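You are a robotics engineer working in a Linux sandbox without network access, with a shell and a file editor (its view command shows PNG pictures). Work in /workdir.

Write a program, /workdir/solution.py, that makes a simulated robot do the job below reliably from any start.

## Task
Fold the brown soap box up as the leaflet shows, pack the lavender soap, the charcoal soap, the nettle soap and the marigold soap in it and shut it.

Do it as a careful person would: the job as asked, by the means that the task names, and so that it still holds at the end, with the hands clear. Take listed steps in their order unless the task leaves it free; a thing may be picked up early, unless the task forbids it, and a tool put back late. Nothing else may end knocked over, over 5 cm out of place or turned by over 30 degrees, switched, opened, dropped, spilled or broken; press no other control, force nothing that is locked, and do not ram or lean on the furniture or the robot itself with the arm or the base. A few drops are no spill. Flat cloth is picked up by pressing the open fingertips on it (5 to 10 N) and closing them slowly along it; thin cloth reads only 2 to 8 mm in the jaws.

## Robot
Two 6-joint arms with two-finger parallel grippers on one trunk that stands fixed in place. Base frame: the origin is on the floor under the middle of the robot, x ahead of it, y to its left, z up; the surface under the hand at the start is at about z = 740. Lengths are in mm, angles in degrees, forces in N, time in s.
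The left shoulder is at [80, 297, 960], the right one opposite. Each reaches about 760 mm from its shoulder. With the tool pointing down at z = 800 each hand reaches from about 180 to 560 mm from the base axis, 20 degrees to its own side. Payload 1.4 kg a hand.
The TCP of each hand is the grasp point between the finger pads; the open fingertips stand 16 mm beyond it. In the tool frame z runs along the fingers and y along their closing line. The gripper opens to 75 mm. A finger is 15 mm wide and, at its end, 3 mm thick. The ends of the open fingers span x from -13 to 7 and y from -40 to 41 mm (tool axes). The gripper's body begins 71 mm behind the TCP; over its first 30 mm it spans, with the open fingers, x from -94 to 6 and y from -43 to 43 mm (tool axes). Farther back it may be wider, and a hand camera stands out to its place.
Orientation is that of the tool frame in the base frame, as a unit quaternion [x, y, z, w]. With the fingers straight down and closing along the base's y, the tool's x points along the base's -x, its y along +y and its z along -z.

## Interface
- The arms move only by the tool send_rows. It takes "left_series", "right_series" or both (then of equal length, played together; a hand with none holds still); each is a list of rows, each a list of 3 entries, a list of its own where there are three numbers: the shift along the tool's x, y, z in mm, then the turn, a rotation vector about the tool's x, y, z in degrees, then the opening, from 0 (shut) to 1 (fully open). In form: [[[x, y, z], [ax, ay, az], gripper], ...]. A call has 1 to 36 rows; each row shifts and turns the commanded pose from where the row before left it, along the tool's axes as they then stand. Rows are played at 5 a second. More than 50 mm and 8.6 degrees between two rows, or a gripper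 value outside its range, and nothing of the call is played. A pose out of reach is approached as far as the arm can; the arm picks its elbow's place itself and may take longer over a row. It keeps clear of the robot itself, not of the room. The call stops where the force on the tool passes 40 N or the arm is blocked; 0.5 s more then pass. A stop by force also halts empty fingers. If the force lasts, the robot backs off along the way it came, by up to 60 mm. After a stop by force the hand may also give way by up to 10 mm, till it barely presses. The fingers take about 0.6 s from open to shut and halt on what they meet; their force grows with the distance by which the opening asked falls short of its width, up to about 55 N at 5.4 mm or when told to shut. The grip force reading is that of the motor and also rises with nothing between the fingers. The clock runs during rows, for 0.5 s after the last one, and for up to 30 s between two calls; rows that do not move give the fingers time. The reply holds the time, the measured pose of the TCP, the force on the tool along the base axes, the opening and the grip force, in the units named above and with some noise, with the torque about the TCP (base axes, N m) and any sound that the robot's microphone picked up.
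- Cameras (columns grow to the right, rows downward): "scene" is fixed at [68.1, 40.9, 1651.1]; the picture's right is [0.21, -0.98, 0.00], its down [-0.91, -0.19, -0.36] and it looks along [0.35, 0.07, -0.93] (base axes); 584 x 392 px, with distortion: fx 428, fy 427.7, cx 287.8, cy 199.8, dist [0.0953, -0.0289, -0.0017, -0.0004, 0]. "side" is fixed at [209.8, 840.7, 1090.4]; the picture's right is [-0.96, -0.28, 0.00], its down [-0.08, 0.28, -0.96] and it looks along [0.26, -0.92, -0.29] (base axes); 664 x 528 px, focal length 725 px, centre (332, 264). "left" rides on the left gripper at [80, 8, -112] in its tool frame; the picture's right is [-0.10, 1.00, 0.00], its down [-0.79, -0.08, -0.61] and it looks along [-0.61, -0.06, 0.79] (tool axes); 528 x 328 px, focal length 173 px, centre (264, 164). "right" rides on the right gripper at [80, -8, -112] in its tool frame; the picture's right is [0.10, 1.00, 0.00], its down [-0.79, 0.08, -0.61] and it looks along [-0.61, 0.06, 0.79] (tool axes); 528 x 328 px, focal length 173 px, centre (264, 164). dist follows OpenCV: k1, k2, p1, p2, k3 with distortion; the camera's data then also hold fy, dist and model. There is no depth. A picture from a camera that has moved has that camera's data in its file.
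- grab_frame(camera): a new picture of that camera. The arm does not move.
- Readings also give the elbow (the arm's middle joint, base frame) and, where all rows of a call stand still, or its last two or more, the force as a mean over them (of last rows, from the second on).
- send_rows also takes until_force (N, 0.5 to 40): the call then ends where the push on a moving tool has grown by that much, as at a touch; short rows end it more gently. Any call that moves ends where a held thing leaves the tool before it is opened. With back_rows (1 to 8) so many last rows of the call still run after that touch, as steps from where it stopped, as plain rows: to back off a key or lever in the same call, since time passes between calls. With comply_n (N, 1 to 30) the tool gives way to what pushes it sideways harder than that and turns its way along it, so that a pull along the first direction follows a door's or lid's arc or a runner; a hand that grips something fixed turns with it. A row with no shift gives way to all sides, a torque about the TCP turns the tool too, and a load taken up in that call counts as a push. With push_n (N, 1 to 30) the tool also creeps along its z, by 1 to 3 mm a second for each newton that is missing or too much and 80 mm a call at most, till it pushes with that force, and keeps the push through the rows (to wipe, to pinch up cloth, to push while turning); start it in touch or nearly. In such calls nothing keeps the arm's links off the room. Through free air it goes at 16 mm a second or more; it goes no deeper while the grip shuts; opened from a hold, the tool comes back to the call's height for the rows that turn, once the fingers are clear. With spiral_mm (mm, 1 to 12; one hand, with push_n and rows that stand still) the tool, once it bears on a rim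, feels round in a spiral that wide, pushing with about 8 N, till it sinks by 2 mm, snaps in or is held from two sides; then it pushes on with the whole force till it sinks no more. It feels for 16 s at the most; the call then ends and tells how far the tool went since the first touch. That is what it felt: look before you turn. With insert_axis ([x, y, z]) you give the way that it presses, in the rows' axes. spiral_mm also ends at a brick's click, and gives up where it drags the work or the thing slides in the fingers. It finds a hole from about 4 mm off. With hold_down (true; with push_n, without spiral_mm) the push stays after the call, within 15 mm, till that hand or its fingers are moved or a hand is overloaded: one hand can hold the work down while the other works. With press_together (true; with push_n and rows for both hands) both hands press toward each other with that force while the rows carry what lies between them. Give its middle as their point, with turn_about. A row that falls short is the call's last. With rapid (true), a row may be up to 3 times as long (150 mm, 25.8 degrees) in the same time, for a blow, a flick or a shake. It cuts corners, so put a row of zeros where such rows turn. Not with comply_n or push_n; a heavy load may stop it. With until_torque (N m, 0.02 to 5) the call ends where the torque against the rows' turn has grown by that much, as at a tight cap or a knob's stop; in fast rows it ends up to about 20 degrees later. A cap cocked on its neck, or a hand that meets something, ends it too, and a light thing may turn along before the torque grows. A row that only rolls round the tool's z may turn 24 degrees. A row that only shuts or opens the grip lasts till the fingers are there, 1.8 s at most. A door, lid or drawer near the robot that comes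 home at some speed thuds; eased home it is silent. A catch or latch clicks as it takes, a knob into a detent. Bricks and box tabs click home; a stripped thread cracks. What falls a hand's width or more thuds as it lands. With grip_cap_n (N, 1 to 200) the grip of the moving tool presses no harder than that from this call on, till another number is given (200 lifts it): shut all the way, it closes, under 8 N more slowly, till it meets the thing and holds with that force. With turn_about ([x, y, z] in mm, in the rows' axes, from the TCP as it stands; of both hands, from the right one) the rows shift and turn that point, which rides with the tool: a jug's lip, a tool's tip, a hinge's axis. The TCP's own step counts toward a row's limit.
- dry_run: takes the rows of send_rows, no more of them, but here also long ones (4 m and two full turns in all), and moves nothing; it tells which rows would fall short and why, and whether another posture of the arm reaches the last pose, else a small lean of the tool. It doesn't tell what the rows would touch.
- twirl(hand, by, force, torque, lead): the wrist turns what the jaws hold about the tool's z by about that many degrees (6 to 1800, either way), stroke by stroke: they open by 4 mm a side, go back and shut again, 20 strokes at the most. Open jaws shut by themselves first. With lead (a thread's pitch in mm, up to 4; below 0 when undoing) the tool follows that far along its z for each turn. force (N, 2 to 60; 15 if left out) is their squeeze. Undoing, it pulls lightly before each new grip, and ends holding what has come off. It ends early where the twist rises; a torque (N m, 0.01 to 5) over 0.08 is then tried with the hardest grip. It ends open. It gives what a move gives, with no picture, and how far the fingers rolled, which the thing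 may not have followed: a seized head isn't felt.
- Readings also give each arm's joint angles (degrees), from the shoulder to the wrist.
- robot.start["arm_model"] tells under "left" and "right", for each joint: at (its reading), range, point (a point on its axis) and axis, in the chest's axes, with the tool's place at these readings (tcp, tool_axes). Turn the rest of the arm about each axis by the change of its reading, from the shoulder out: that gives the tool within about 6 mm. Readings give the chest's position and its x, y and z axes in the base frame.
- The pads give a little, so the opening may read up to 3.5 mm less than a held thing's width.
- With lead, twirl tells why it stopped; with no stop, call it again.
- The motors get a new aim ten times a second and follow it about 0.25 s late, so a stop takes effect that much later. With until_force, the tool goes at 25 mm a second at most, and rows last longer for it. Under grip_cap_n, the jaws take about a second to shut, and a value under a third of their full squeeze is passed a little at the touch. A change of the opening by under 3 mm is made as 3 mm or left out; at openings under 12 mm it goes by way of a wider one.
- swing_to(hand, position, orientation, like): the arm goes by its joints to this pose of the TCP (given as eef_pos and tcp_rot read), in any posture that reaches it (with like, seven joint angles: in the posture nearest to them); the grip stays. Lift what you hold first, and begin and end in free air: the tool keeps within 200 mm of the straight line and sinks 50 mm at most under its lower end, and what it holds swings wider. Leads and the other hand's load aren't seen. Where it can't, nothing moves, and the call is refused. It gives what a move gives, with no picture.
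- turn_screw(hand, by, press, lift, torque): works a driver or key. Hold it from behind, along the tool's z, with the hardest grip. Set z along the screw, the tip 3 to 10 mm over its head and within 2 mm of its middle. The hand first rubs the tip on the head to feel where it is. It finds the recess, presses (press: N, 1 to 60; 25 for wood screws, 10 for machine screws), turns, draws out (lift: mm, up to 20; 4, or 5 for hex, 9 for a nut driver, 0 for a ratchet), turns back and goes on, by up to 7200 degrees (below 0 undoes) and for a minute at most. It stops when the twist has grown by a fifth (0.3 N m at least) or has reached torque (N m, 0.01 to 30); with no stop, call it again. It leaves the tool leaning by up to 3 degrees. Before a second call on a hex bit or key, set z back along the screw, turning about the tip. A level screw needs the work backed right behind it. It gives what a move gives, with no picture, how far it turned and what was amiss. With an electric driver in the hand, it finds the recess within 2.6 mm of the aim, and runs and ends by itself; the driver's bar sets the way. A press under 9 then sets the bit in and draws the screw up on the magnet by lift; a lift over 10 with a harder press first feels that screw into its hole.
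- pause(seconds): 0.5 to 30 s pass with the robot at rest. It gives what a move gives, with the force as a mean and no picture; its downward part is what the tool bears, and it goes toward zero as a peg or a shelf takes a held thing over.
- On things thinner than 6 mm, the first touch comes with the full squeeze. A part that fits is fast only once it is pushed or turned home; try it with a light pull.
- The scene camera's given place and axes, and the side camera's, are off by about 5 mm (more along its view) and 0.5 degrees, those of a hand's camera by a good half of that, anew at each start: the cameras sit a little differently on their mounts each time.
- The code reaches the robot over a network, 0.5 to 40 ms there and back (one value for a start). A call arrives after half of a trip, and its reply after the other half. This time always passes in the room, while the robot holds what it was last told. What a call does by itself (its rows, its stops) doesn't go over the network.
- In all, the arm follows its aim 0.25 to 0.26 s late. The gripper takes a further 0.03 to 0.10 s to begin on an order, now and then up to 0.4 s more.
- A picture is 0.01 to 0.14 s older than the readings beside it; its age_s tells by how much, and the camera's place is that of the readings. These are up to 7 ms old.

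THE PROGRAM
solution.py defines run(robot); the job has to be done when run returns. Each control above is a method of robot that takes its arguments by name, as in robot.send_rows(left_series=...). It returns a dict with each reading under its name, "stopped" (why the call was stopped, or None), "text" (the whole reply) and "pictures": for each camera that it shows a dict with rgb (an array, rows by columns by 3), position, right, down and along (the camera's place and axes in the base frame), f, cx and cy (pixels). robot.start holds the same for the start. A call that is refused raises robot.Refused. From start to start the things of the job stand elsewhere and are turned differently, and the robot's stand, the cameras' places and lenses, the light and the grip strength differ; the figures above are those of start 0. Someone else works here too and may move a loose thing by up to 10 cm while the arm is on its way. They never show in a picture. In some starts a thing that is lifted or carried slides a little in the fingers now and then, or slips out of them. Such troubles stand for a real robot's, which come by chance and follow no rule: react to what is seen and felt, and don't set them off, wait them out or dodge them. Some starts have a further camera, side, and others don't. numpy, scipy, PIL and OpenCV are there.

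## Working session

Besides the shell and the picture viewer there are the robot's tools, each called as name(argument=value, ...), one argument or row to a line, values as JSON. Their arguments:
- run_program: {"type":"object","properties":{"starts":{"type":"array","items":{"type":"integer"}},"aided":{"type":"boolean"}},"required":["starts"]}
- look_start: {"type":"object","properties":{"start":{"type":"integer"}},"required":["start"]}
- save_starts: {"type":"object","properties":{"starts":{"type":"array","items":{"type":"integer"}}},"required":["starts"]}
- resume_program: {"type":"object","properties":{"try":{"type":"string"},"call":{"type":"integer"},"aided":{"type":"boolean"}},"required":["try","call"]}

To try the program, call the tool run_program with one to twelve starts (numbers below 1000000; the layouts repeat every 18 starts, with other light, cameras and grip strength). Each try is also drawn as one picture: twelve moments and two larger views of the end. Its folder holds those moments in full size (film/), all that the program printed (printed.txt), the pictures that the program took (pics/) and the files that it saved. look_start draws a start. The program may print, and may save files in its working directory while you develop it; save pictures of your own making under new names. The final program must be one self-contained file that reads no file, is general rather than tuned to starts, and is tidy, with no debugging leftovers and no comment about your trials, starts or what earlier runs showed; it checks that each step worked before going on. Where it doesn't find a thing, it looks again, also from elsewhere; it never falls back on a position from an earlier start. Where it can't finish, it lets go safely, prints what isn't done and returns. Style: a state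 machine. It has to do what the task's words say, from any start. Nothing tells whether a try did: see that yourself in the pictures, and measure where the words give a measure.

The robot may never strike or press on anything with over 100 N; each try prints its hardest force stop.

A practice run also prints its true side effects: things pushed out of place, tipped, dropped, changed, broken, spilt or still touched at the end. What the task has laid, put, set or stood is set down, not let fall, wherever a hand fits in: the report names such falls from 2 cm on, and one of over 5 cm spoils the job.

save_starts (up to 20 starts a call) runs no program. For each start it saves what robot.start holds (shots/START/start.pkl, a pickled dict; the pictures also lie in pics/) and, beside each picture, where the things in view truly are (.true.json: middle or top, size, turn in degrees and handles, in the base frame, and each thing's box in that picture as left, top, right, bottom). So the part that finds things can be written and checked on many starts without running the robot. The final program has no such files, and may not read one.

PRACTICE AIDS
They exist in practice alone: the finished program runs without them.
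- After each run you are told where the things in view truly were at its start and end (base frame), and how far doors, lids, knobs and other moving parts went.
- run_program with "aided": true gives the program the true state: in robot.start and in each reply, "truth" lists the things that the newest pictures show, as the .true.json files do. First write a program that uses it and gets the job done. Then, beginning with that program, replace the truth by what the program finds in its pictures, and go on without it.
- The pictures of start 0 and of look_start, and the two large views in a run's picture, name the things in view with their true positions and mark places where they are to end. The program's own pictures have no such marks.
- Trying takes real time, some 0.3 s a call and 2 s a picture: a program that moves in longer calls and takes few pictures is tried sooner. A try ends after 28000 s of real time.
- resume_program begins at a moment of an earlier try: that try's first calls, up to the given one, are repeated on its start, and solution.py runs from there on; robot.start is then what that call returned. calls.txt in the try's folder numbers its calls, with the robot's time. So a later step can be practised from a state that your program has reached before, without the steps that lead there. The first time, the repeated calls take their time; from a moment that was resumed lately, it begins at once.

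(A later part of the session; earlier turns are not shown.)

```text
truly, parts that move: brown soap box right side turns from 90 (shut) to 0 (open) degrees: 0 at the start, -0.1 to 160.5 on the way, 89.8 at the end; brown soap box right back ear turns from 90 (shut) to 0 (open) degrees: 0 at the start, -76.6 to 172.1 on the way, 94.5 at the end; brown soap box right front ear turns from 90 (shut) to 0 (open) degrees: 0 at the start, -76.6 to 159.4 on the way, 89.5 at the end; brown soap box wall top turns from 90 (shut) to 0 (open) degrees: 0 at the start, -0.7 to 97.1 on the way, 87 at the end; brown soap box inner wall turns from 90 (shut) to 0 (open) degrees: 0 at the start, -0.9 to 119.8 on the way, 91.9 at the end; brown soap box front wall turns from 90 (shut) to 0 (open) degrees: -0 at the start, -0 to 91.5 on the way, 89.2 at the end; brown soap box right lid wing turns from 90 (shut) to 0 (open) degrees: 0 at the start, -0.5 to 114.6 on the way, 59 at the end; brown soap box back wall turns from 90 (shut) to 0 (open) degrees: -0 at the start, -0.3 to 84.8 on the way, 50.4 at the end

start 38: the program ran to its end; ended at 1254 s after 879 calls; force stops 1, the hardest at 40 N; side effects: none; picture: runs/087_start38/film.png
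truly, at the start (base frame, mm): brown soap box middle [318.0, -109.0, 741.0], turned -71.0 degrees; lavender soap middle [290.0, 72.0, 752.0], turned -9.0 degrees; brown soap box inside top [319.0, -108.0, 743.0], turned -71.0 degrees; charcoal soap middle [511.0, 98.0, 752.0], turned 145.0 degrees; nettle soap middle [332.0, -307.0, 752.0], turned 0.0 degrees; marigold soap middle [507.0, -338.0, 752.0], turned -117.0 degrees; brown soap box left side middle [282.0, -3.0, 741.0], turned to 0.0 degrees (shut 90.0, open 0.0); brown soap box left back ear middle [370.0, 26.0, 741.0], turned to 0.0 degrees (shut 90.0, open 0.0); brown soap box left front ear middle [192.0, -34.0, 742.0], turned to -0.0 degrees (shut 90.0, open 0.0); brown soap box right front ear middle [263.0, -244.0, 741.0], turned to 0.0 degrees (shut 90.0, open 0.0); brown soap box right side middle [353.0, -214.0, 741.0], turned to 0.0 degrees (shut 90.0, open 0.0); brown soap box front wall middle [229.0, -139.0, 741.0], turned to -0.0 degrees (shut 90.0, open 0.0); brown soap box right back ear middle [441.0, -184.0, 741.0], turned to 0.0 degrees (shut 90.0, open 0.0); brown soap box wall top middle [207.0, -146.0, 741.0], turned to 0.0 degrees (shut 90.0, open 0.0); brown soap box back wall middle [406.0, -79.0, 741.0], turned to 0.0 degrees (shut 90.0, open 0.0); brown soap box inner wall middle [186.0, -153.0, 741.0], turned to 0.0 degrees (shut 90.0, open 0.0)
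truly, at the end (base frame, mm): brown soap box middle [364.0, 2.0, 741.0], turned -89.0 degrees; lavender soap middle [428.0, 169.0, 752.0], turned -33.0 degrees; brown soap box inside top [366.0, 2.0, 743.0], turned -89.0 degrees; charcoal soap middle [399.0, 44.0, 755.0], turned 97.0 degrees; nettle soap middle [332.0, -307.0, 752.0], turned 0.0 degrees; marigold soap middle [507.0, -338.0, 752.0], turned -117.0 degrees; gift crate middle [376.0, 314.0, 756.0], turned -92.0 degrees; brown soap box left side middle [363.0, 94.0, 761.0], turned to 89.1 degrees (shut 90.0, open 0.0); brown soap box right side middle [365.0, -89.0, 761.0], turned to 90.3 degrees (shut 90.0, open 0.0); brown soap box left front ear middle [293.0, 69.0, 761.0], turned to 89.5 degrees (shut 90.0, open 0.0); brown soap box right front ear middle [294.0, -66.0, 761.0], turned to 89.5 degrees (shut 90.0, open 0.0); brown soap box left back ear middle [435.0, 72.0, 761.0], turned to 88.7 degrees (shut 90.0, open 0.0); brown soap box right back ear middle [438.0, -66.0, 761.0], turned to 83.2 degrees (shut 90.0, open 0.0); brown soap box wall top middle [293.0, 2.0, 781.0], turned to 89.6 degrees (shut 90.0, open 0.0); brown soap box left lid wing middle [540.0, 105.0, 784.0], turned to 0.3 degrees (shut 90.0, open 0.0); brown soap box inner wall middle [297.0, 2.0, 761.0], turned to 89.3 degrees (shut 90.0, open 0.0)
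truly, parts that move: brown soap box left side turns from 90 (shut) to 0 (open) degrees: 0 at the start, -0.1 to 160.1 on the way, 89.1 at the end; brown soap box left back ear turns from 90 (shut) to 0 (open) degrees: 0 at the start, -73.4 to 172 on the way, 88.7 at the end; brown soap box left front ear turns from 90 (shut) to 0 (open) degrees: -0 at the start, -73.5 to 162.8 on the way, 89.5 at the end; brown soap box right front ear turns from 90 (shut) to 0 (open) degrees: 0 at the start, -46.2 to 162.8 on the way, 89.5 at the end; brown soap box right side turns from 90 (shut) to 0 (open) degrees: 0 at the start, 0 to 152.2 on the way, 90.3 at the end; brown soap box front wall turns from 90 (shut) to 0 (open) degrees: -0 at the start, -0 to 91.2 on the way, 89.2 at the end; brown soap box right back ear turns from 90 (shut) to 0 (open) degrees: 0 at the start, -46.1 to 172.1 on the way, 83.2 at the end; brown soap box wall top turns from 90 (shut) to 0 (open) degrees: 0 at the start, -0.5 to 98.5 on the way, 89.6 at the end

start 41: the program ran to its end; ended at 1040 s after 662 calls; force stops 1, the hardest at 40 N; side effects: none; picture: runs/087_start41/film.png
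truly, at the start (base frame, mm): brown soap box middle [433.0, -65.0, 741.0], turned -79.0 degrees; lavender soap middle [446.0, 182.0, 752.0], turned -111.0 degrees; brown soap box inside top [434.0, -65.0, 743.0], turned -79.0 degrees; charcoal soap middle [672.0, 162.0, 752.0], turned 88.0 degrees; nettle soap middle [460.0, -405.0, 752.0], turned 157.0 degrees; marigold soap middle [561.0, -290.0, 752.0], turned -128.0 degrees; gift crate middle [458.0, 350.0, 756.0], turned -90.0 degrees; brown soap box inner wall middle [296.0, -92.0, 741.0], turned to 0.0 degrees (shut 90.0, open 0.0); brown soap box wall top middle [318.0, -88.0, 741.0], turned to 0.0 degrees (shut 90.0, open 0.0); brown soap box right front ear middle [361.0, -193.0, 741.0], turned to 0.0 degrees (shut 90.0, open 0.0); brown soap box front wall middle [341.0, -84.0, 741.0], turned to -0.0 degrees (shut 90.0, open 0.0); brown soap box right side middle [454.0, -174.0, 741.0], turned to 0.0 degrees (shut 90.0, open 0.0); brown soap box left front ear middle [318.0, 25.0, 741.0], turned to 0.0 degrees (shut 90.0, open 0.0); brown soap box left side middle [411.0, 44.0, 741.0], turned to 0.0 degrees (shut 90.0, open 0.0); brown soap box right back ear middle [545.0, -156.0, 741.0], turned to 0.0 degrees (shut 90.0, open 0.0); brown soap box back wall middle [525.0, -47.0, 741.0], turned to -0.0 degrees (shut 90.0, open 0.0)
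truly, at the end (base frame, mm): brown soap box middle [352.0, -10.0, 741.0], turned -90.0 degrees; lavender soap middle [388.0, 33.0, 755.0], turned 89.0 degrees; brown soap box inside top [354.0, -10.0, 743.0], turned -90.0 degrees; charcoal soap middle [329.0, 31.0, 755.0], turned -90.0 degrees; nettle soap middle [326.0, -56.0, 755.0], turned -90.0 degrees; marigold soap middle [385.0, -56.0, 755.0], turned -91.0 degrees; gift crate middle [458.0, 350.0, 756.0], turned -90.0 degrees; brown soap box right side middle [352.0, -101.0, 761.0], turned to 90.9 degrees (shut 90.0, open 0.0); brown soap box right lid wing middle [355.0, -98.0, 763.0], turned to 87.3 degrees (shut 90.0, open 0.0); brown soap box right front ear middle [281.0, -77.0, 761.0], turned to 89.5 degrees (shut 90.0, open 0.0); brown soap box left side middle [352.0, 81.0, 761.0], turned to 91.4 degrees (shut 90.0, open 0.0); brown soap box left lid wing middle [355.0, 78.0, 763.0], turned to 87.5 degrees (shut 90.0, open 0.0); brown soap box left front ear middle [281.0, 57.0, 760.0], turned to 89.5 degrees (shut 90.0, open 0.0); brown soap box right back ear middle [422.0, -79.0, 760.0], turned to 90.2 degrees (shut 90.0, open 0.0); brown soap box wall top middle [281.0, -10.0, 781.0], turned to 86.8 degrees (shut 90.0, open 0.0); brown soap box left back ear middle [423.0, 59.0, 760.0], turned to 90.2 degrees (shut 90.0, open 0.0)
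truly, parts that move: brown soap box inner wall turns from 90 (shut) to 0 (open) degrees: 0 at the start, -1.4 to 120 on the way, 92.2 at the end; brown soap box wall top turns from 90 (shut) to 0 (open) degrees: 0 at the start, 0 to 99.1 on the way, 86.8 at the end; brown soap box right front ear turns from 90 (shut) to 0 (open) degrees: 0 at the start, -40.1 to 161.7 on the way, 89.5 at the end; brown soap box front wall turns from 90 (shut) to 0 (open) degrees: -0 at the start, -0 to 91.3 on the way, 89.2 at the end; brown soap box right side turns from 90 (shut) to 0 (open) degrees: 0 at the start, 0 to 150.3 on the way, 90.9 at the end; brown soap box left front ear turns from 90 (shut) to 0 (open) degrees: 0 at the start, -76.9 to 160.4 on the way, 89.5 at the end; brown soap box left side turns from 90 (shut) to 0 (open) degrees: 0 at the start, 0 to 160.6 on the way, 91.4 at the end; brown soap box right back ear turns from 90 (shut) to 0 (open) degrees: 0 at the start, -40.1 to 172.1 on the way, 90.2 at the end

start 43: the program ran to its end; ended at 549 s after 397 calls; force stops 0; side effects: none; picture: runs/087_start43/film.png
truly, at the start (base frame, mm): brown soap box middle [480.0, 54.0, 741.0], turned -174.0 degrees; lavender soap middle [309.0, 242.0, 752.0], turned -157.0 degrees; brown soap box inside top [480.0, 53.0, 743.0], turned -174.0 degrees; charcoal soap middle [455.0, 288.0, 752.0], turned -12.0 degrees; nettle soap middle [211.0, -300.0, 752.0], turned 32.0 degrees; marigold soap middle [367.0, -282.0, 752.0], turned 99.0 degrees; brown soap box right front ear middle [359.0, 137.0, 741.0], turned to 0.0 degrees (shut 90.0, open 0.0); brown soap box right lid wing middle [398.0, -140.0, 741.0], turned to 0.0 degrees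 (shut 90.0, open 0.0); brown soap box right back ear middle [379.0, -50.0, 741.0], turned to 0.0 degrees (shut 90.0, open 0.0); brown soap box right side middle [369.0, 43.0, 741.0], turned to 0.0 degrees (shut 90.0, open 0.0); brown soap box front wall middle [470.0, 148.0, 741.0], turned to -0.0 degrees (shut 90.0, open 0.0); brown soap box wall top middle [467.0, 170.0, 741.0], turned to 0.0 degrees (shut 90.0, open 0.0); brown soap box inner wall middle [465.0, 193.0, 741.0], turned to 0.0 degrees (shut 90.0, open 0.0); brown soap box lid middle [498.0, -127.0, 741.0], turned to 0.0 degrees (shut 90.0, open 0.0); brown soap box back wall middle [489.0, -39.0, 741.0], turned to -0.0 degrees (shut 90.0, open 0.0); brown soap box lid flap middle [507.0, -211.0, 741.0], turned to 0.0 degrees (shut 90.0, open 0.0)
truly, at the end (base frame, mm): brown soap box middle [336.0, 5.0, 752.0], turned -95.0 degrees; lavender soap middle [350.0, 280.0, 752.0], turned 180.0 degrees; brown soap box inside top [337.0, 5.0, 753.0], turned -95.0 degrees; charcoal soap middle [455.0, 288.0, 752.0], turned -12.0 degrees; nettle soap middle [211.0, -300.0, 752.0], turned 32.0 degrees; marigold soap middle [354.0, -301.0, 752.0], turned -180.0 degrees; gift crate middle [308.0, 450.0, 756.0], turned -90.0 degrees; brown soap box left front ear middle [260.0, 120.0, 784.0], turned to -38.0 degrees (shut 90.0, open 0.0); brown soap box left side middle [347.0, 97.0, 772.0], turned to 87.2 degrees (shut 90.0, open 0.0); brown soap box right front ear middle [239.0, -94.0, 783.0], turned to -37.7 degrees (shut 90.0, open 0.0); brown soap box right side middle [330.0, -88.0, 772.0], turned to 83.7 degrees (shut 90.0, open 0.0); brown soap box right back ear middle [400.0, -73.0, 764.0], turned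 to 93.9 degrees (shut 90.0, open 0.0); brown soap box left back ear middle [413.0, 68.0, 762.0], turned to 93.8 degrees (shut 90.0, open 0.0); brown soap box front wall middle [243.0, 14.0, 766.0], turned to 0.4 degrees (shut 90.0, open 0.0); brown soap box wall top middle [221.0, 16.0, 770.0], turned to 0.3 degrees (shut 90.0, open 0.0); brown soap box inner wall middle [199.0, 18.0, 773.0], turned to 0.0 degrees (shut 90.0, open 0.0)
truly, parts that move: brown soap box right front ear turns from 90 (shut) to 0 (open) degrees: 0 at the start, -78 to 0.2 on the way, -37.7 at the end; brown soap box right lid wing turns from 90 (shut) to 0 (open) degrees: 0 at the start, -0.2 to 0.4 on the way, 0.4 at the end; brown soap box right back ear turns from 90 (shut) to 0 (open) degrees: 0 at the start, -78 to 172.1 on the way, 93.9 at the end; brown soap box right side turns from 90 (shut) to 0 (open) degrees: 0 at the start, -0.1 to 160.9 on the way, 83.7 at the end; brown soap box front wall turns from 90 (shut) to 0 (open) degrees: -0 at the start, -0.1 to 0.5 on the way, 0.4 at the end; brown soap box wall top turns from 90 (shut) to 0 (open) degrees: 0 at the start, -0.1 to 0.4 on the way, 0.3 at the end; brown soap box inner wall turns from 90 (shut) to 0 (open) degrees: 0 at the start, 0 to 0.1 on the way, 0 at the end; brown soap box lid turns from 90 (shut) to 0 (open) degrees: 0 at the start, -3.4 to 6 on the way, -2.4 at the end

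start 44: the program ran to its end; ended at 858 s after 555 calls; force stops 0; side effects: none; picture: runs/087_start44/film.png
truly, at the start (base frame, mm): brown soap box middle [430.0, -37.0, 741.0], turned -90.0 degrees; lavender soap middle [280.0, 205.0, 752.0], turned -60.0 degrees; brown soap box inside top [432.0, -37.0, 743.0], turned -90.0 degrees; charcoal soap middle [502.0, 205.0, 752.0], turned 122.0 degrees; nettle soap middle [463.0, -238.0, 752.0], turned 69.0 degrees; marigold soap middle [357.0, -228.0, 752.0], turned 113.0 degrees; brown soap box right front ear middle [335.0, -147.0, 741.0], turned to 0.0 degrees (shut 90.0, open 0.0); brown soap box left front ear middle [335.0, 74.0, 741.0], turned to 0.0 degrees (shut 90.0, open 0.0); brown soap box inner wall middle [291.0, -37.0, 741.0], turned to 0.0 degrees (shut 90.0, open 0.0); brown soap box wall top middle [313.0, -37.0, 741.0], turned to 0.0 degrees (shut 90.0, open 0.0); brown soap box front wall middle [336.0, -37.0, 741.0], turned to -0.0 degrees (shut 90.0, open 0.0); brown soap box right side middle [430.0, -148.0, 741.0], turned to 0.0 degrees (shut 90.0, open 0.0); brown soap box left side middle [430.0, 75.0, 741.0], turned to 0.0 degrees (shut 90.0, open 0.0); brown soap box right back ear middle [523.0, -147.0, 741.0], turned to 0.0 degrees (shut 90.0, open 0.0); brown soap box left back ear middle [523.0, 74.0, 741.0], turned to 0.0 degrees (shut 90.0, open 0.0); gift crate middle [408.0, 400.0, 756.0], turned -90.0 degrees
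truly, at the end (base frame, mm): brown soap box middle [392.0, -22.0, 741.0], turned -89.0 degrees; lavender soap middle [280.0, 205.0, 752.0], turned -60.0 degrees; brown soap box inside top [394.0, -22.0, 743.0], turned -89.0 degrees; charcoal soap middle [502.0, 205.0, 752.0], turned 122.0 degrees; nettle soap middle [451.0, -295.0, 752.0], turned 69.0 degrees; marigold soap middle [359.0, -244.0, 752.0], turned -180.0 degrees; gift crate middle [408.0, 400.0, 756.0], turned -90.0 degrees; brown soap box right side middle [393.0, -115.0, 761.0], turned to 87.1 degrees (shut 90.0, open 0.0); brown soap box right front ear middle [320.0, -91.0, 762.0], turned to 84.6 degrees (shut 90.0, open 0.0); brown soap box left side middle [391.0, 70.0, 761.0], turned to 87.1 degrees (shut 90.0, open 0.0); brown soap box left front ear middle [318.0, 45.0, 762.0], turned to 84.6 degrees (shut 90.0, open 0.0); brown soap box right back ear middle [462.0, -92.0, 762.0], turned to 92.5 degrees (shut 90.0, open 0.0); brown soap box inner wall middle [314.0, -23.0, 781.0], turned to 69.9 degrees (shut 90.0, open 0.0); brown soap box wall top middle [295.0, -23.0, 776.0], turned to 51.2 degrees (shut 90.0, open 0.0); brown soap box front wall middle [306.0, -23.0, 757.0], turned to 52.1 degrees (shut 90.0, open 0.0); brown soap box right lid wing middle [563.0, -122.0, 797.0], turned to 7.8 degrees (shut 90.0, open 0.0)
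truly, parts that move: brown soap box right front ear turns from 90 (shut) to 0 (open) degrees: 0 at the start, -55.1 to 158.9 on the way, 84.6 at the end; brown soap box left front ear turns from 90 (shut) to 0 (open) degrees: 0 at the start, -49.3 to 158.3 on the way, 84.6 at the end; brown soap box inner wall turns from 90 (shut) to 0 (open) degrees: 0 at the start, -1.5 to 120 on the way, 69.9 at the end; brown soap box wall top turns from 90 (shut) to 0 (open) degrees: 0 at the start, 0 to 97.3 on the way, 51.2 at the end; brown soap box front wall turns from 90 (shut) to 0 (open) degrees: -0 at the start, -0 to 91.6 on the way, 52.1 at the end; brown soap box right side turns from 90 (shut) to 0 (open) degrees: 0 at the start, 0 to 154.9 on the way, 87.1 at the end; brown soap box left side turns from 90 (shut) to 0 (open) degrees: 0 at the start, 0 to 153.1 on the way, 87.1 at the end; brown soap box right back ear turns from 90 (shut) to 0 (open) degrees: 0 at the start, -55.1 to 172.1 on the way, 92.5 at the end

start 47: the program ran to its end; ended at 929 s after 615 calls; force stops 2, the hardest at 40 N; side effects: soap box is still touched; soap box front is still touched; soap box roll is still touched; soap box inner is still touched; soap box left back ear is still touched; picture: runs/087_start47/film.png
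truly, at the start (base frame, mm): brown soap box middle [378.0, -70.0, 741.0], turned -77.0 degrees; lavender soap middle [262.0, 114.0, 752.0], turned 147.0 degrees; brown soap box inside top [380.0, -70.0, 743.0], turned -77.0 degrees; charcoal soap middle [362.0, 155.0, 752.0], turned -5.0 degrees; nettle soap middle [229.0, -262.0, 752.0], turned -96.0 degrees; marigold soap middle [381.0, -272.0, 752.0], turned -113.0 degrees; brown soap box left side middle [353.0, 38.0, 741.0], turned to 0.0 degrees (shut 90.0, open 0.0); brown soap box left front ear middle [260.0, 16.0, 741.0], turned to 0.0 degrees (shut 90.0, open 0.0); brown soap box left back ear middle [443.0, 59.0, 741.0], turned to 0.0 degrees (shut 90.0, open 0.0); brown soap box right front ear middle [312.0, -200.0, 741.0], turned to 0.0 degrees (shut 90.0, open 0.0); brown soap box right side middle [404.0, -178.0, 741.0], turned to 0.0 degrees (shut 90.0, open 0.0); brown soap box front wall middle [287.0, -92.0, 741.0], turned to -0.0 degrees (shut 90.0, open 0.0); brown soap box wall top middle [265.0, -97.0, 741.0], turned to 0.0 degrees (shut 90.0, open 0.0); brown soap box inner wall middle [243.0, -103.0, 741.0], turned to 0.0 degrees (shut 90.0, open 0.0); brown soap box back wall middle [470.0, -48.0, 741.0], turned to -0.0 degrees (shut 90.0, open 0.0); brown soap box left lid wing middle [534.0, 72.0, 741.0], turned to 0.0 degrees (shut 90.0, open 0.0)
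truly, at the end (base frame, mm): brown soap box middle [391.0, 3.0, 742.0], turned -86.0 degrees; lavender soap middle [277.0, 184.0, 752.0], turned 180.0 degrees; brown soap box inside top [393.0, 3.0, 743.0], turned -86.0 degrees; charcoal soap middle [412.0, 227.0, 752.0], turned 0.0 degrees; nettle soap middle [229.0, -262.0, 752.0], turned -96.0 degrees; marigold soap middle [381.0, -272.0, 752.0], turned -113.0 degrees; brown soap box right front ear middle [324.0, -71.0, 764.0], turned to 86.4 degrees (shut 90.0, open 0.0); brown soap box front wall middle [310.0, -3.0, 761.0], turned to 68.5 degrees (shut 90.0, open 0.0); brown soap box left side middle [385.0, 96.0, 762.0], turned to 85.6 degrees (shut 90.0, open 0.0); brown soap box inner wall middle [323.0, -2.0, 783.0], turned to 95.8 degrees (shut 90.0, open 0.0); brown soap box wall top middle [303.0, -3.0, 783.0], turned to 23.4 degrees (shut 90.0, open 0.0); brown soap box left back ear middle [460.0, 79.0, 762.0], turned to 81.5 degrees (shut 90.0, open 0.0); brown soap box back wall middle [482.0, 9.0, 751.0], turned to 29.9 degrees (shut 90.0, open 0.0); brown soap box right side middle [398.0, -90.0, 762.0], turned to 85.7 degrees (shut 90.0, open 0.0); brown soap box right back ear middle [466.0, -63.0, 762.0], turned to 91.2 degrees (shut 90.0, open 0.0); brown soap box lid middle [560.0, 15.0, 794.0], turned to -1.1 degrees (shut 90.0, open 0.0)
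truly, parts that move: brown soap box left side turns from 90 (shut) to 0 (open) degrees: 0 at the start, -0.1 to 148.6 on the way, 85.6 at the end; brown soap box left front ear turns from 90 (shut) to 0 (open) degrees: 0 at the start, -33.8 to 162.2 on the way, 86.3 at the end; brown soap box left back ear turns from 90 (shut) to 0 (open) degrees: 0 at the start, -33.7 to 172 on the way, 81.5 at the end; brown soap box right front ear turns from 90 (shut) to 0 (open) degrees: 0 at the start, -54 to 161.7 on the way, 86.4 at the end; brown soap box right side turns from 90 (shut) to 0 (open) degrees: 0 at the start, -0.1 to 154.6 on the way, 85.7 at the end; brown soap box front wall turns from 90 (shut) to 0 (open) degrees: -0 at the start, -0 to 91.8 on the way, 68.5 at the end; brown soap box wall top turns from 90 (shut) to 0 (open) degrees: 0 at the start, -0.2 to 95.4 on the way, 23.4 at the end; brown soap box inner wall turns from 90 (shut) to 0 (open) degrees: 0 at the start, -2 to 115.9 on the way, 95.8 at the end

start 49: the program ran to its end; ended at 1070 s after 738 calls; force stops 0; side effects: none; picture: runs/087_start49/film.png
truly, at the start (base frame, mm): brown soap box middle [420.0, 43.0, 741.0], turned -100.0 degrees; lavender soap middle [357.0, 259.0, 752.0], turned -73.0 degrees; brown soap box inside top [422.0, 42.0, 743.0], turned -100.0 degrees; charcoal soap middle [474.0, 243.0, 752.0], turned 45.0 degrees; nettle soap middle [628.0, -188.0, 752.0], turned 109.0 degrees; marigold soap middle [489.0, -209.0, 752.0], turned -65.0 degrees; brown soap box right front ear middle [307.0, -50.0, 741.0], turned to 0.0 degrees (shut 90.0, open 0.0); brown soap box right side middle [401.0, -67.0, 741.0], turned to 0.0 degrees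 (shut 90.0, open 0.0); brown soap box front wall middle [328.0, 59.0, 741.0], turned to -0.0 degrees (shut 90.0, open 0.0); brown soap box wall top middle [305.0, 63.0, 741.0], turned to -0.0 degrees (shut 90.0, open 0.0); brown soap box inner wall middle [283.0, 67.0, 741.0], turned to -0.0 degrees (shut 90.0, open 0.0); brown soap box right back ear middle [493.0, -83.0, 741.0], turned to 0.0 degrees (shut 90.0, open 0.0); brown soap box left front ear middle [346.0, 168.0, 741.0], turned to 0.0 degrees (shut 90.0, open 0.0); brown soap box back wall middle [512.0, 27.0, 741.0], turned to -0.0 degrees (shut 90.0, open 0.0); brown soap box left side middle [439.0, 152.0, 741.0], turned to 0.0 degrees (shut 90.0, open 0.0); brown soap box right lid wing middle [585.0, -89.0, 741.0], turned to 0.0 degrees (shut 90.0, open 0.0)
truly, at the end (base frame, mm): brown soap box middle [363.0, 35.0, 741.0], turned -90.0 degrees; lavender soap middle [397.0, 79.0, 755.0], turned -90.0 degrees; brown soap box inside top [365.0, 35.0, 743.0], turned -90.0 degrees; charcoal soap middle [337.0, 76.0, 755.0], turned -90.0 degrees; nettle soap middle [525.0, -182.0, 763.0], turned 141.0 degrees; marigold soap middle [398.0, -10.0, 755.0], turned 90.0 degrees; gift crate middle [458.0, 450.0, 756.0], turned -90.0 degrees; brown soap box left side middle [363.0, 127.0, 761.0], turned to 89.5 degrees (shut 90.0, open 0.0); brown soap box left back ear middle [434.0, 104.0, 761.0], turned to 89.0 degrees (shut 90.0, open 0.0); brown soap box right side middle [362.0, -57.0, 761.0], turned to 88.8 degrees (shut 90.0, open 0.0); brown soap box wall top middle [292.0, 35.0, 781.0], turned to 87.7 degrees (shut 90.0, open 0.0); brown soap box left lid wing middle [532.0, 136.0, 799.0], turned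 to 8.7 degrees (shut 90.0, open 0.0); brown soap box inner wall middle [296.0, 35.0, 762.0], turned to 91.2 degrees (shut 90.0, open 0.0); brown soap box front wall middle [289.0, 35.0, 761.0], turned to 89.2 degrees (shut 90.0, open 0.0); brown soap box right back ear middle [434.0, -35.0, 761.0], turned to 88.6 degrees (shut 90.0, open 0.0); brown soap box right lid wing middle [532.0, -67.0, 798.0], turned to 0.3 degrees (shut 90.0, open 0.0)
truly, parts that move: brown soap box right front ear turns from 90 (shut) to 0 (open) degrees: 0 at the start, -44 to 161.9 on the way, 89.5 at the end; brown soap box right side turns from 90 (shut) to 0 (open) degrees: 0 at the start, 0 to 151.4 on the way, 88.8 at the end; brown soap box front wall turns from 90 (shut) to 0 (open) degrees: -0 at the start, -0 to 91.7 on the way, 89.2 at the end; brown soap box wall top turns from 90 (shut) to 0 (open) degrees: -0 at the start, -0.5 to 96.8 on the way, 87.7 at the end; brown soap box inner wall turns from 90 (shut) to 0 (open) degrees: -0 at the start, -1 to 114 on the way, 91.2 at the end; brown soap box right back ear turns from 90 (shut) to 0 (open) degrees: 0 at the start, -44 to 172.1 on the way, 88.6 at the end; brown soap box left front ear turns from 90 (shut) to 0 (open) degrees: 0 at the start, -22.8 to 160.7 on the way, 89.5 at the end; brown soap box back wall turns from 90 (shut) to 0 (open) degrees: -0 at the start, -0 to 85.4 on the way, 31.1 at the end

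start 52: the program ran to its end; ended at 778 s after 521 calls; force stops 2, the hardest at 40 N; side effects: soap box is still touched; soap box front is still touched; soap box inner is still touched; picture: runs/087_start52/film.png
truly, at the start (base frame, mm): brown soap box middle [312.0, -43.0, 741.0], turned -79.0 degrees; lavender soap middle [293.0, 192.0, 752.0], turned -60.0 degrees; brown soap box inside top [313.0, -43.0, 743.0], turned -79.0 degrees; charcoal soap middle [437.0, 135.0, 752.0], turned -161.0 degrees; nettle soap middle [385.0, -369.0, 752.0], turned 152.0 degrees; marigold soap middle [402.0, -275.0, 752.0], turned 67.0 degrees; brown soap box left side middle [291.0, 66.0, 741.0], turned to 0.0 degrees (shut 90.0, open 0.0); brown soap box left back ear middle [382.0, 83.0, 741.0], turned to 0.0 degrees (shut 90.0, open 0.0); brown soap box back wall middle [404.0, -26.0, 741.0], turned to -0.0 degrees (shut 90.0, open 0.0); brown soap box left front ear middle [197.0, 48.0, 741.0], turned to 0.0 degrees (shut 90.0, open 0.0); brown soap box left lid wing middle [474.0, 91.0, 741.0], turned to 0.0 degrees (shut 90.0, open 0.0); brown soap box right side middle [332.0, -152.0, 741.0], turned to 0.0 degrees (shut 90.0, open 0.0); brown soap box right front ear middle [239.0, -170.0, 741.0], turned to 0.0 degrees (shut 90.0, open 0.0); brown soap box front wall middle [219.0, -61.0, 741.0], turned to -0.0 degrees (shut 90.0, open 0.0); brown soap box lid middle [491.0, -9.0, 741.0], turned to 0.0 degrees (shut 90.0, open 0.0); brown soap box wall top middle [197.0, -65.0, 741.0], turned to 0.0 degrees (shut 90.0, open 0.0)
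truly, at the end (base frame, mm): brown soap box middle [398.0, 5.0, 741.0], turned -91.0 degrees; lavender soap middle [293.0, 192.0, 752.0], turned -60.0 degrees; brown soap box inside top [400.0, 5.0, 743.0], turned -91.0 degrees; charcoal soap middle [435.0, 182.0, 752.0], turned -180.0 degrees; nettle soap middle [385.0, -369.0, 752.0], turned 152.0 degrees; marigold soap middle [402.0, -275.0, 752.0], turned 67.0 degrees; brown soap box left front ear middle [339.0, 75.0, 760.0], turned to 115.7 degrees (shut 90.0, open 0.0); brown soap box inner wall middle [345.0, 6.0, 777.0], turned to 89.3 degrees (shut 90.0, open 0.0); brown soap box wall top middle [326.0, 6.0, 784.0], turned to 28.6 degrees (shut 90.0, open 0.0); brown soap box right side middle [396.0, -89.0, 761.0], turned to 83.5 degrees (shut 90.0, open 0.0); brown soap box front wall middle [324.0, 6.0, 761.0], turned to 91.0 degrees (shut 90.0, open 0.0); brown soap box right back ear middle [470.0, -68.0, 763.0], turned to 83.0 degrees (shut 90.0, open 0.0); brown soap box left side middle [399.0, 96.0, 761.0], turned to 92.6 degrees (shut 90.0, open 0.0); brown soap box back wall middle [489.0, 4.0, 752.0], turned to 31.2 degrees (shut 90.0, open 0.0); brown soap box right front ear middle [328.0, -63.0, 763.0], turned to 95.6 degrees (shut 90.0, open 0.0); brown soap box left back ear middle [470.0, 72.0, 760.0], turned to 90.2 degrees (shut 90.0, open 0.0)
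truly, parts that move: brown soap box left side turns from 90 (shut) to 0 (open) degrees: 0 at the start, 0 to 145.6 on the way, 92.6 at the end; brown soap box left back ear turns from 90 (shut) to 0 (open) degrees: 0 at the start, -24.8 to 172 on the way, 90.2 at the end; brown soap box back wall turns from 90 (shut) to 0 (open) degrees: -0 at the start, -0.3 to 85.2 on the way, 31.2 at the end; brown soap box left front ear turns from 90 (shut) to 0 (open) degrees: 0 at the start, -24.8 to 162.3 on the way, 115.7 at the end; brown soap box left lid wing turns from 90 (shut) to 0 (open) degrees: 0 at the start, 0 to 24.7 on the way, 8.6 at the end; brown soap box right side turns from 90 (shut) to 0 (open) degrees: 0 at the start, 0 to 148.8 on the way, 83.5 at the end; brown soap box right front ear turns from 90 (shut) to 0 (open) degrees: 0 at the start, -34.1 to 160.3 on the way, 95.6 at the end; brown soap box front wall turns from 90 (shut) to 0 (open) degrees: -0 at the start, -0 to 91.7 on the way, 91 at the end
```

```bash
cd /workdir; wc -l src/*.py; cat outs.sh; cat vb.sh
```

```text
   120 src/a_geom.py
   168 src/b_arm.py
   110 src/c_view.py
   177 src/d_box.py
   111 src/d_soap.py
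   195 src/d_track.py
   204 src/e_rig.py
   159 src/f_setup.py
   355 src/g_fold.py
   148 src/h_soap.py
   197 src/i_shut.py
   212 src/j_main.py
   176 src/y_dev.py
  2332 total
#!/bin/bash
# outs.sh NNN [starts]: print out.txt of a batch
for D in $(ls -d runs/$1_start${2:-*}/ | sort -V); do echo "#### $D"; cat $D/out.txt 2>/dev/null| sed "s/\.0\b//g; s/  */ /g; s/(the readings are from after the stop)//" | cut -c1-${W:-220} | awk '{ if ($1=="T"||$1=="B"||$1=="left"||$1=="right") printf " %s",$0; else printf "\n%s",$0 } END {print ""}' | sed "s/  */ /g"; tail -4 $D/printed.txt | cut -c1-300; done
#!/bin/bash
# vb.sh RUN from to : verbose log between two calls
awk -v a=$2 -v b=$3 '{ n=0; if ($1=="l"||$1=="r"||$1=="!") n=$2; else if ($1==">") n=$3; if (n) cur=n; if (cur>=a && cur<=b) print }' runs/$1/verb.txt | sed "s/\.0\b//g; s/  */ /g; s/ rot [-0-9]*,[-0-9]*,[-0-9]*/${R:+&}/; s/ \[\]//" | cut -c1-${W:-200}
```

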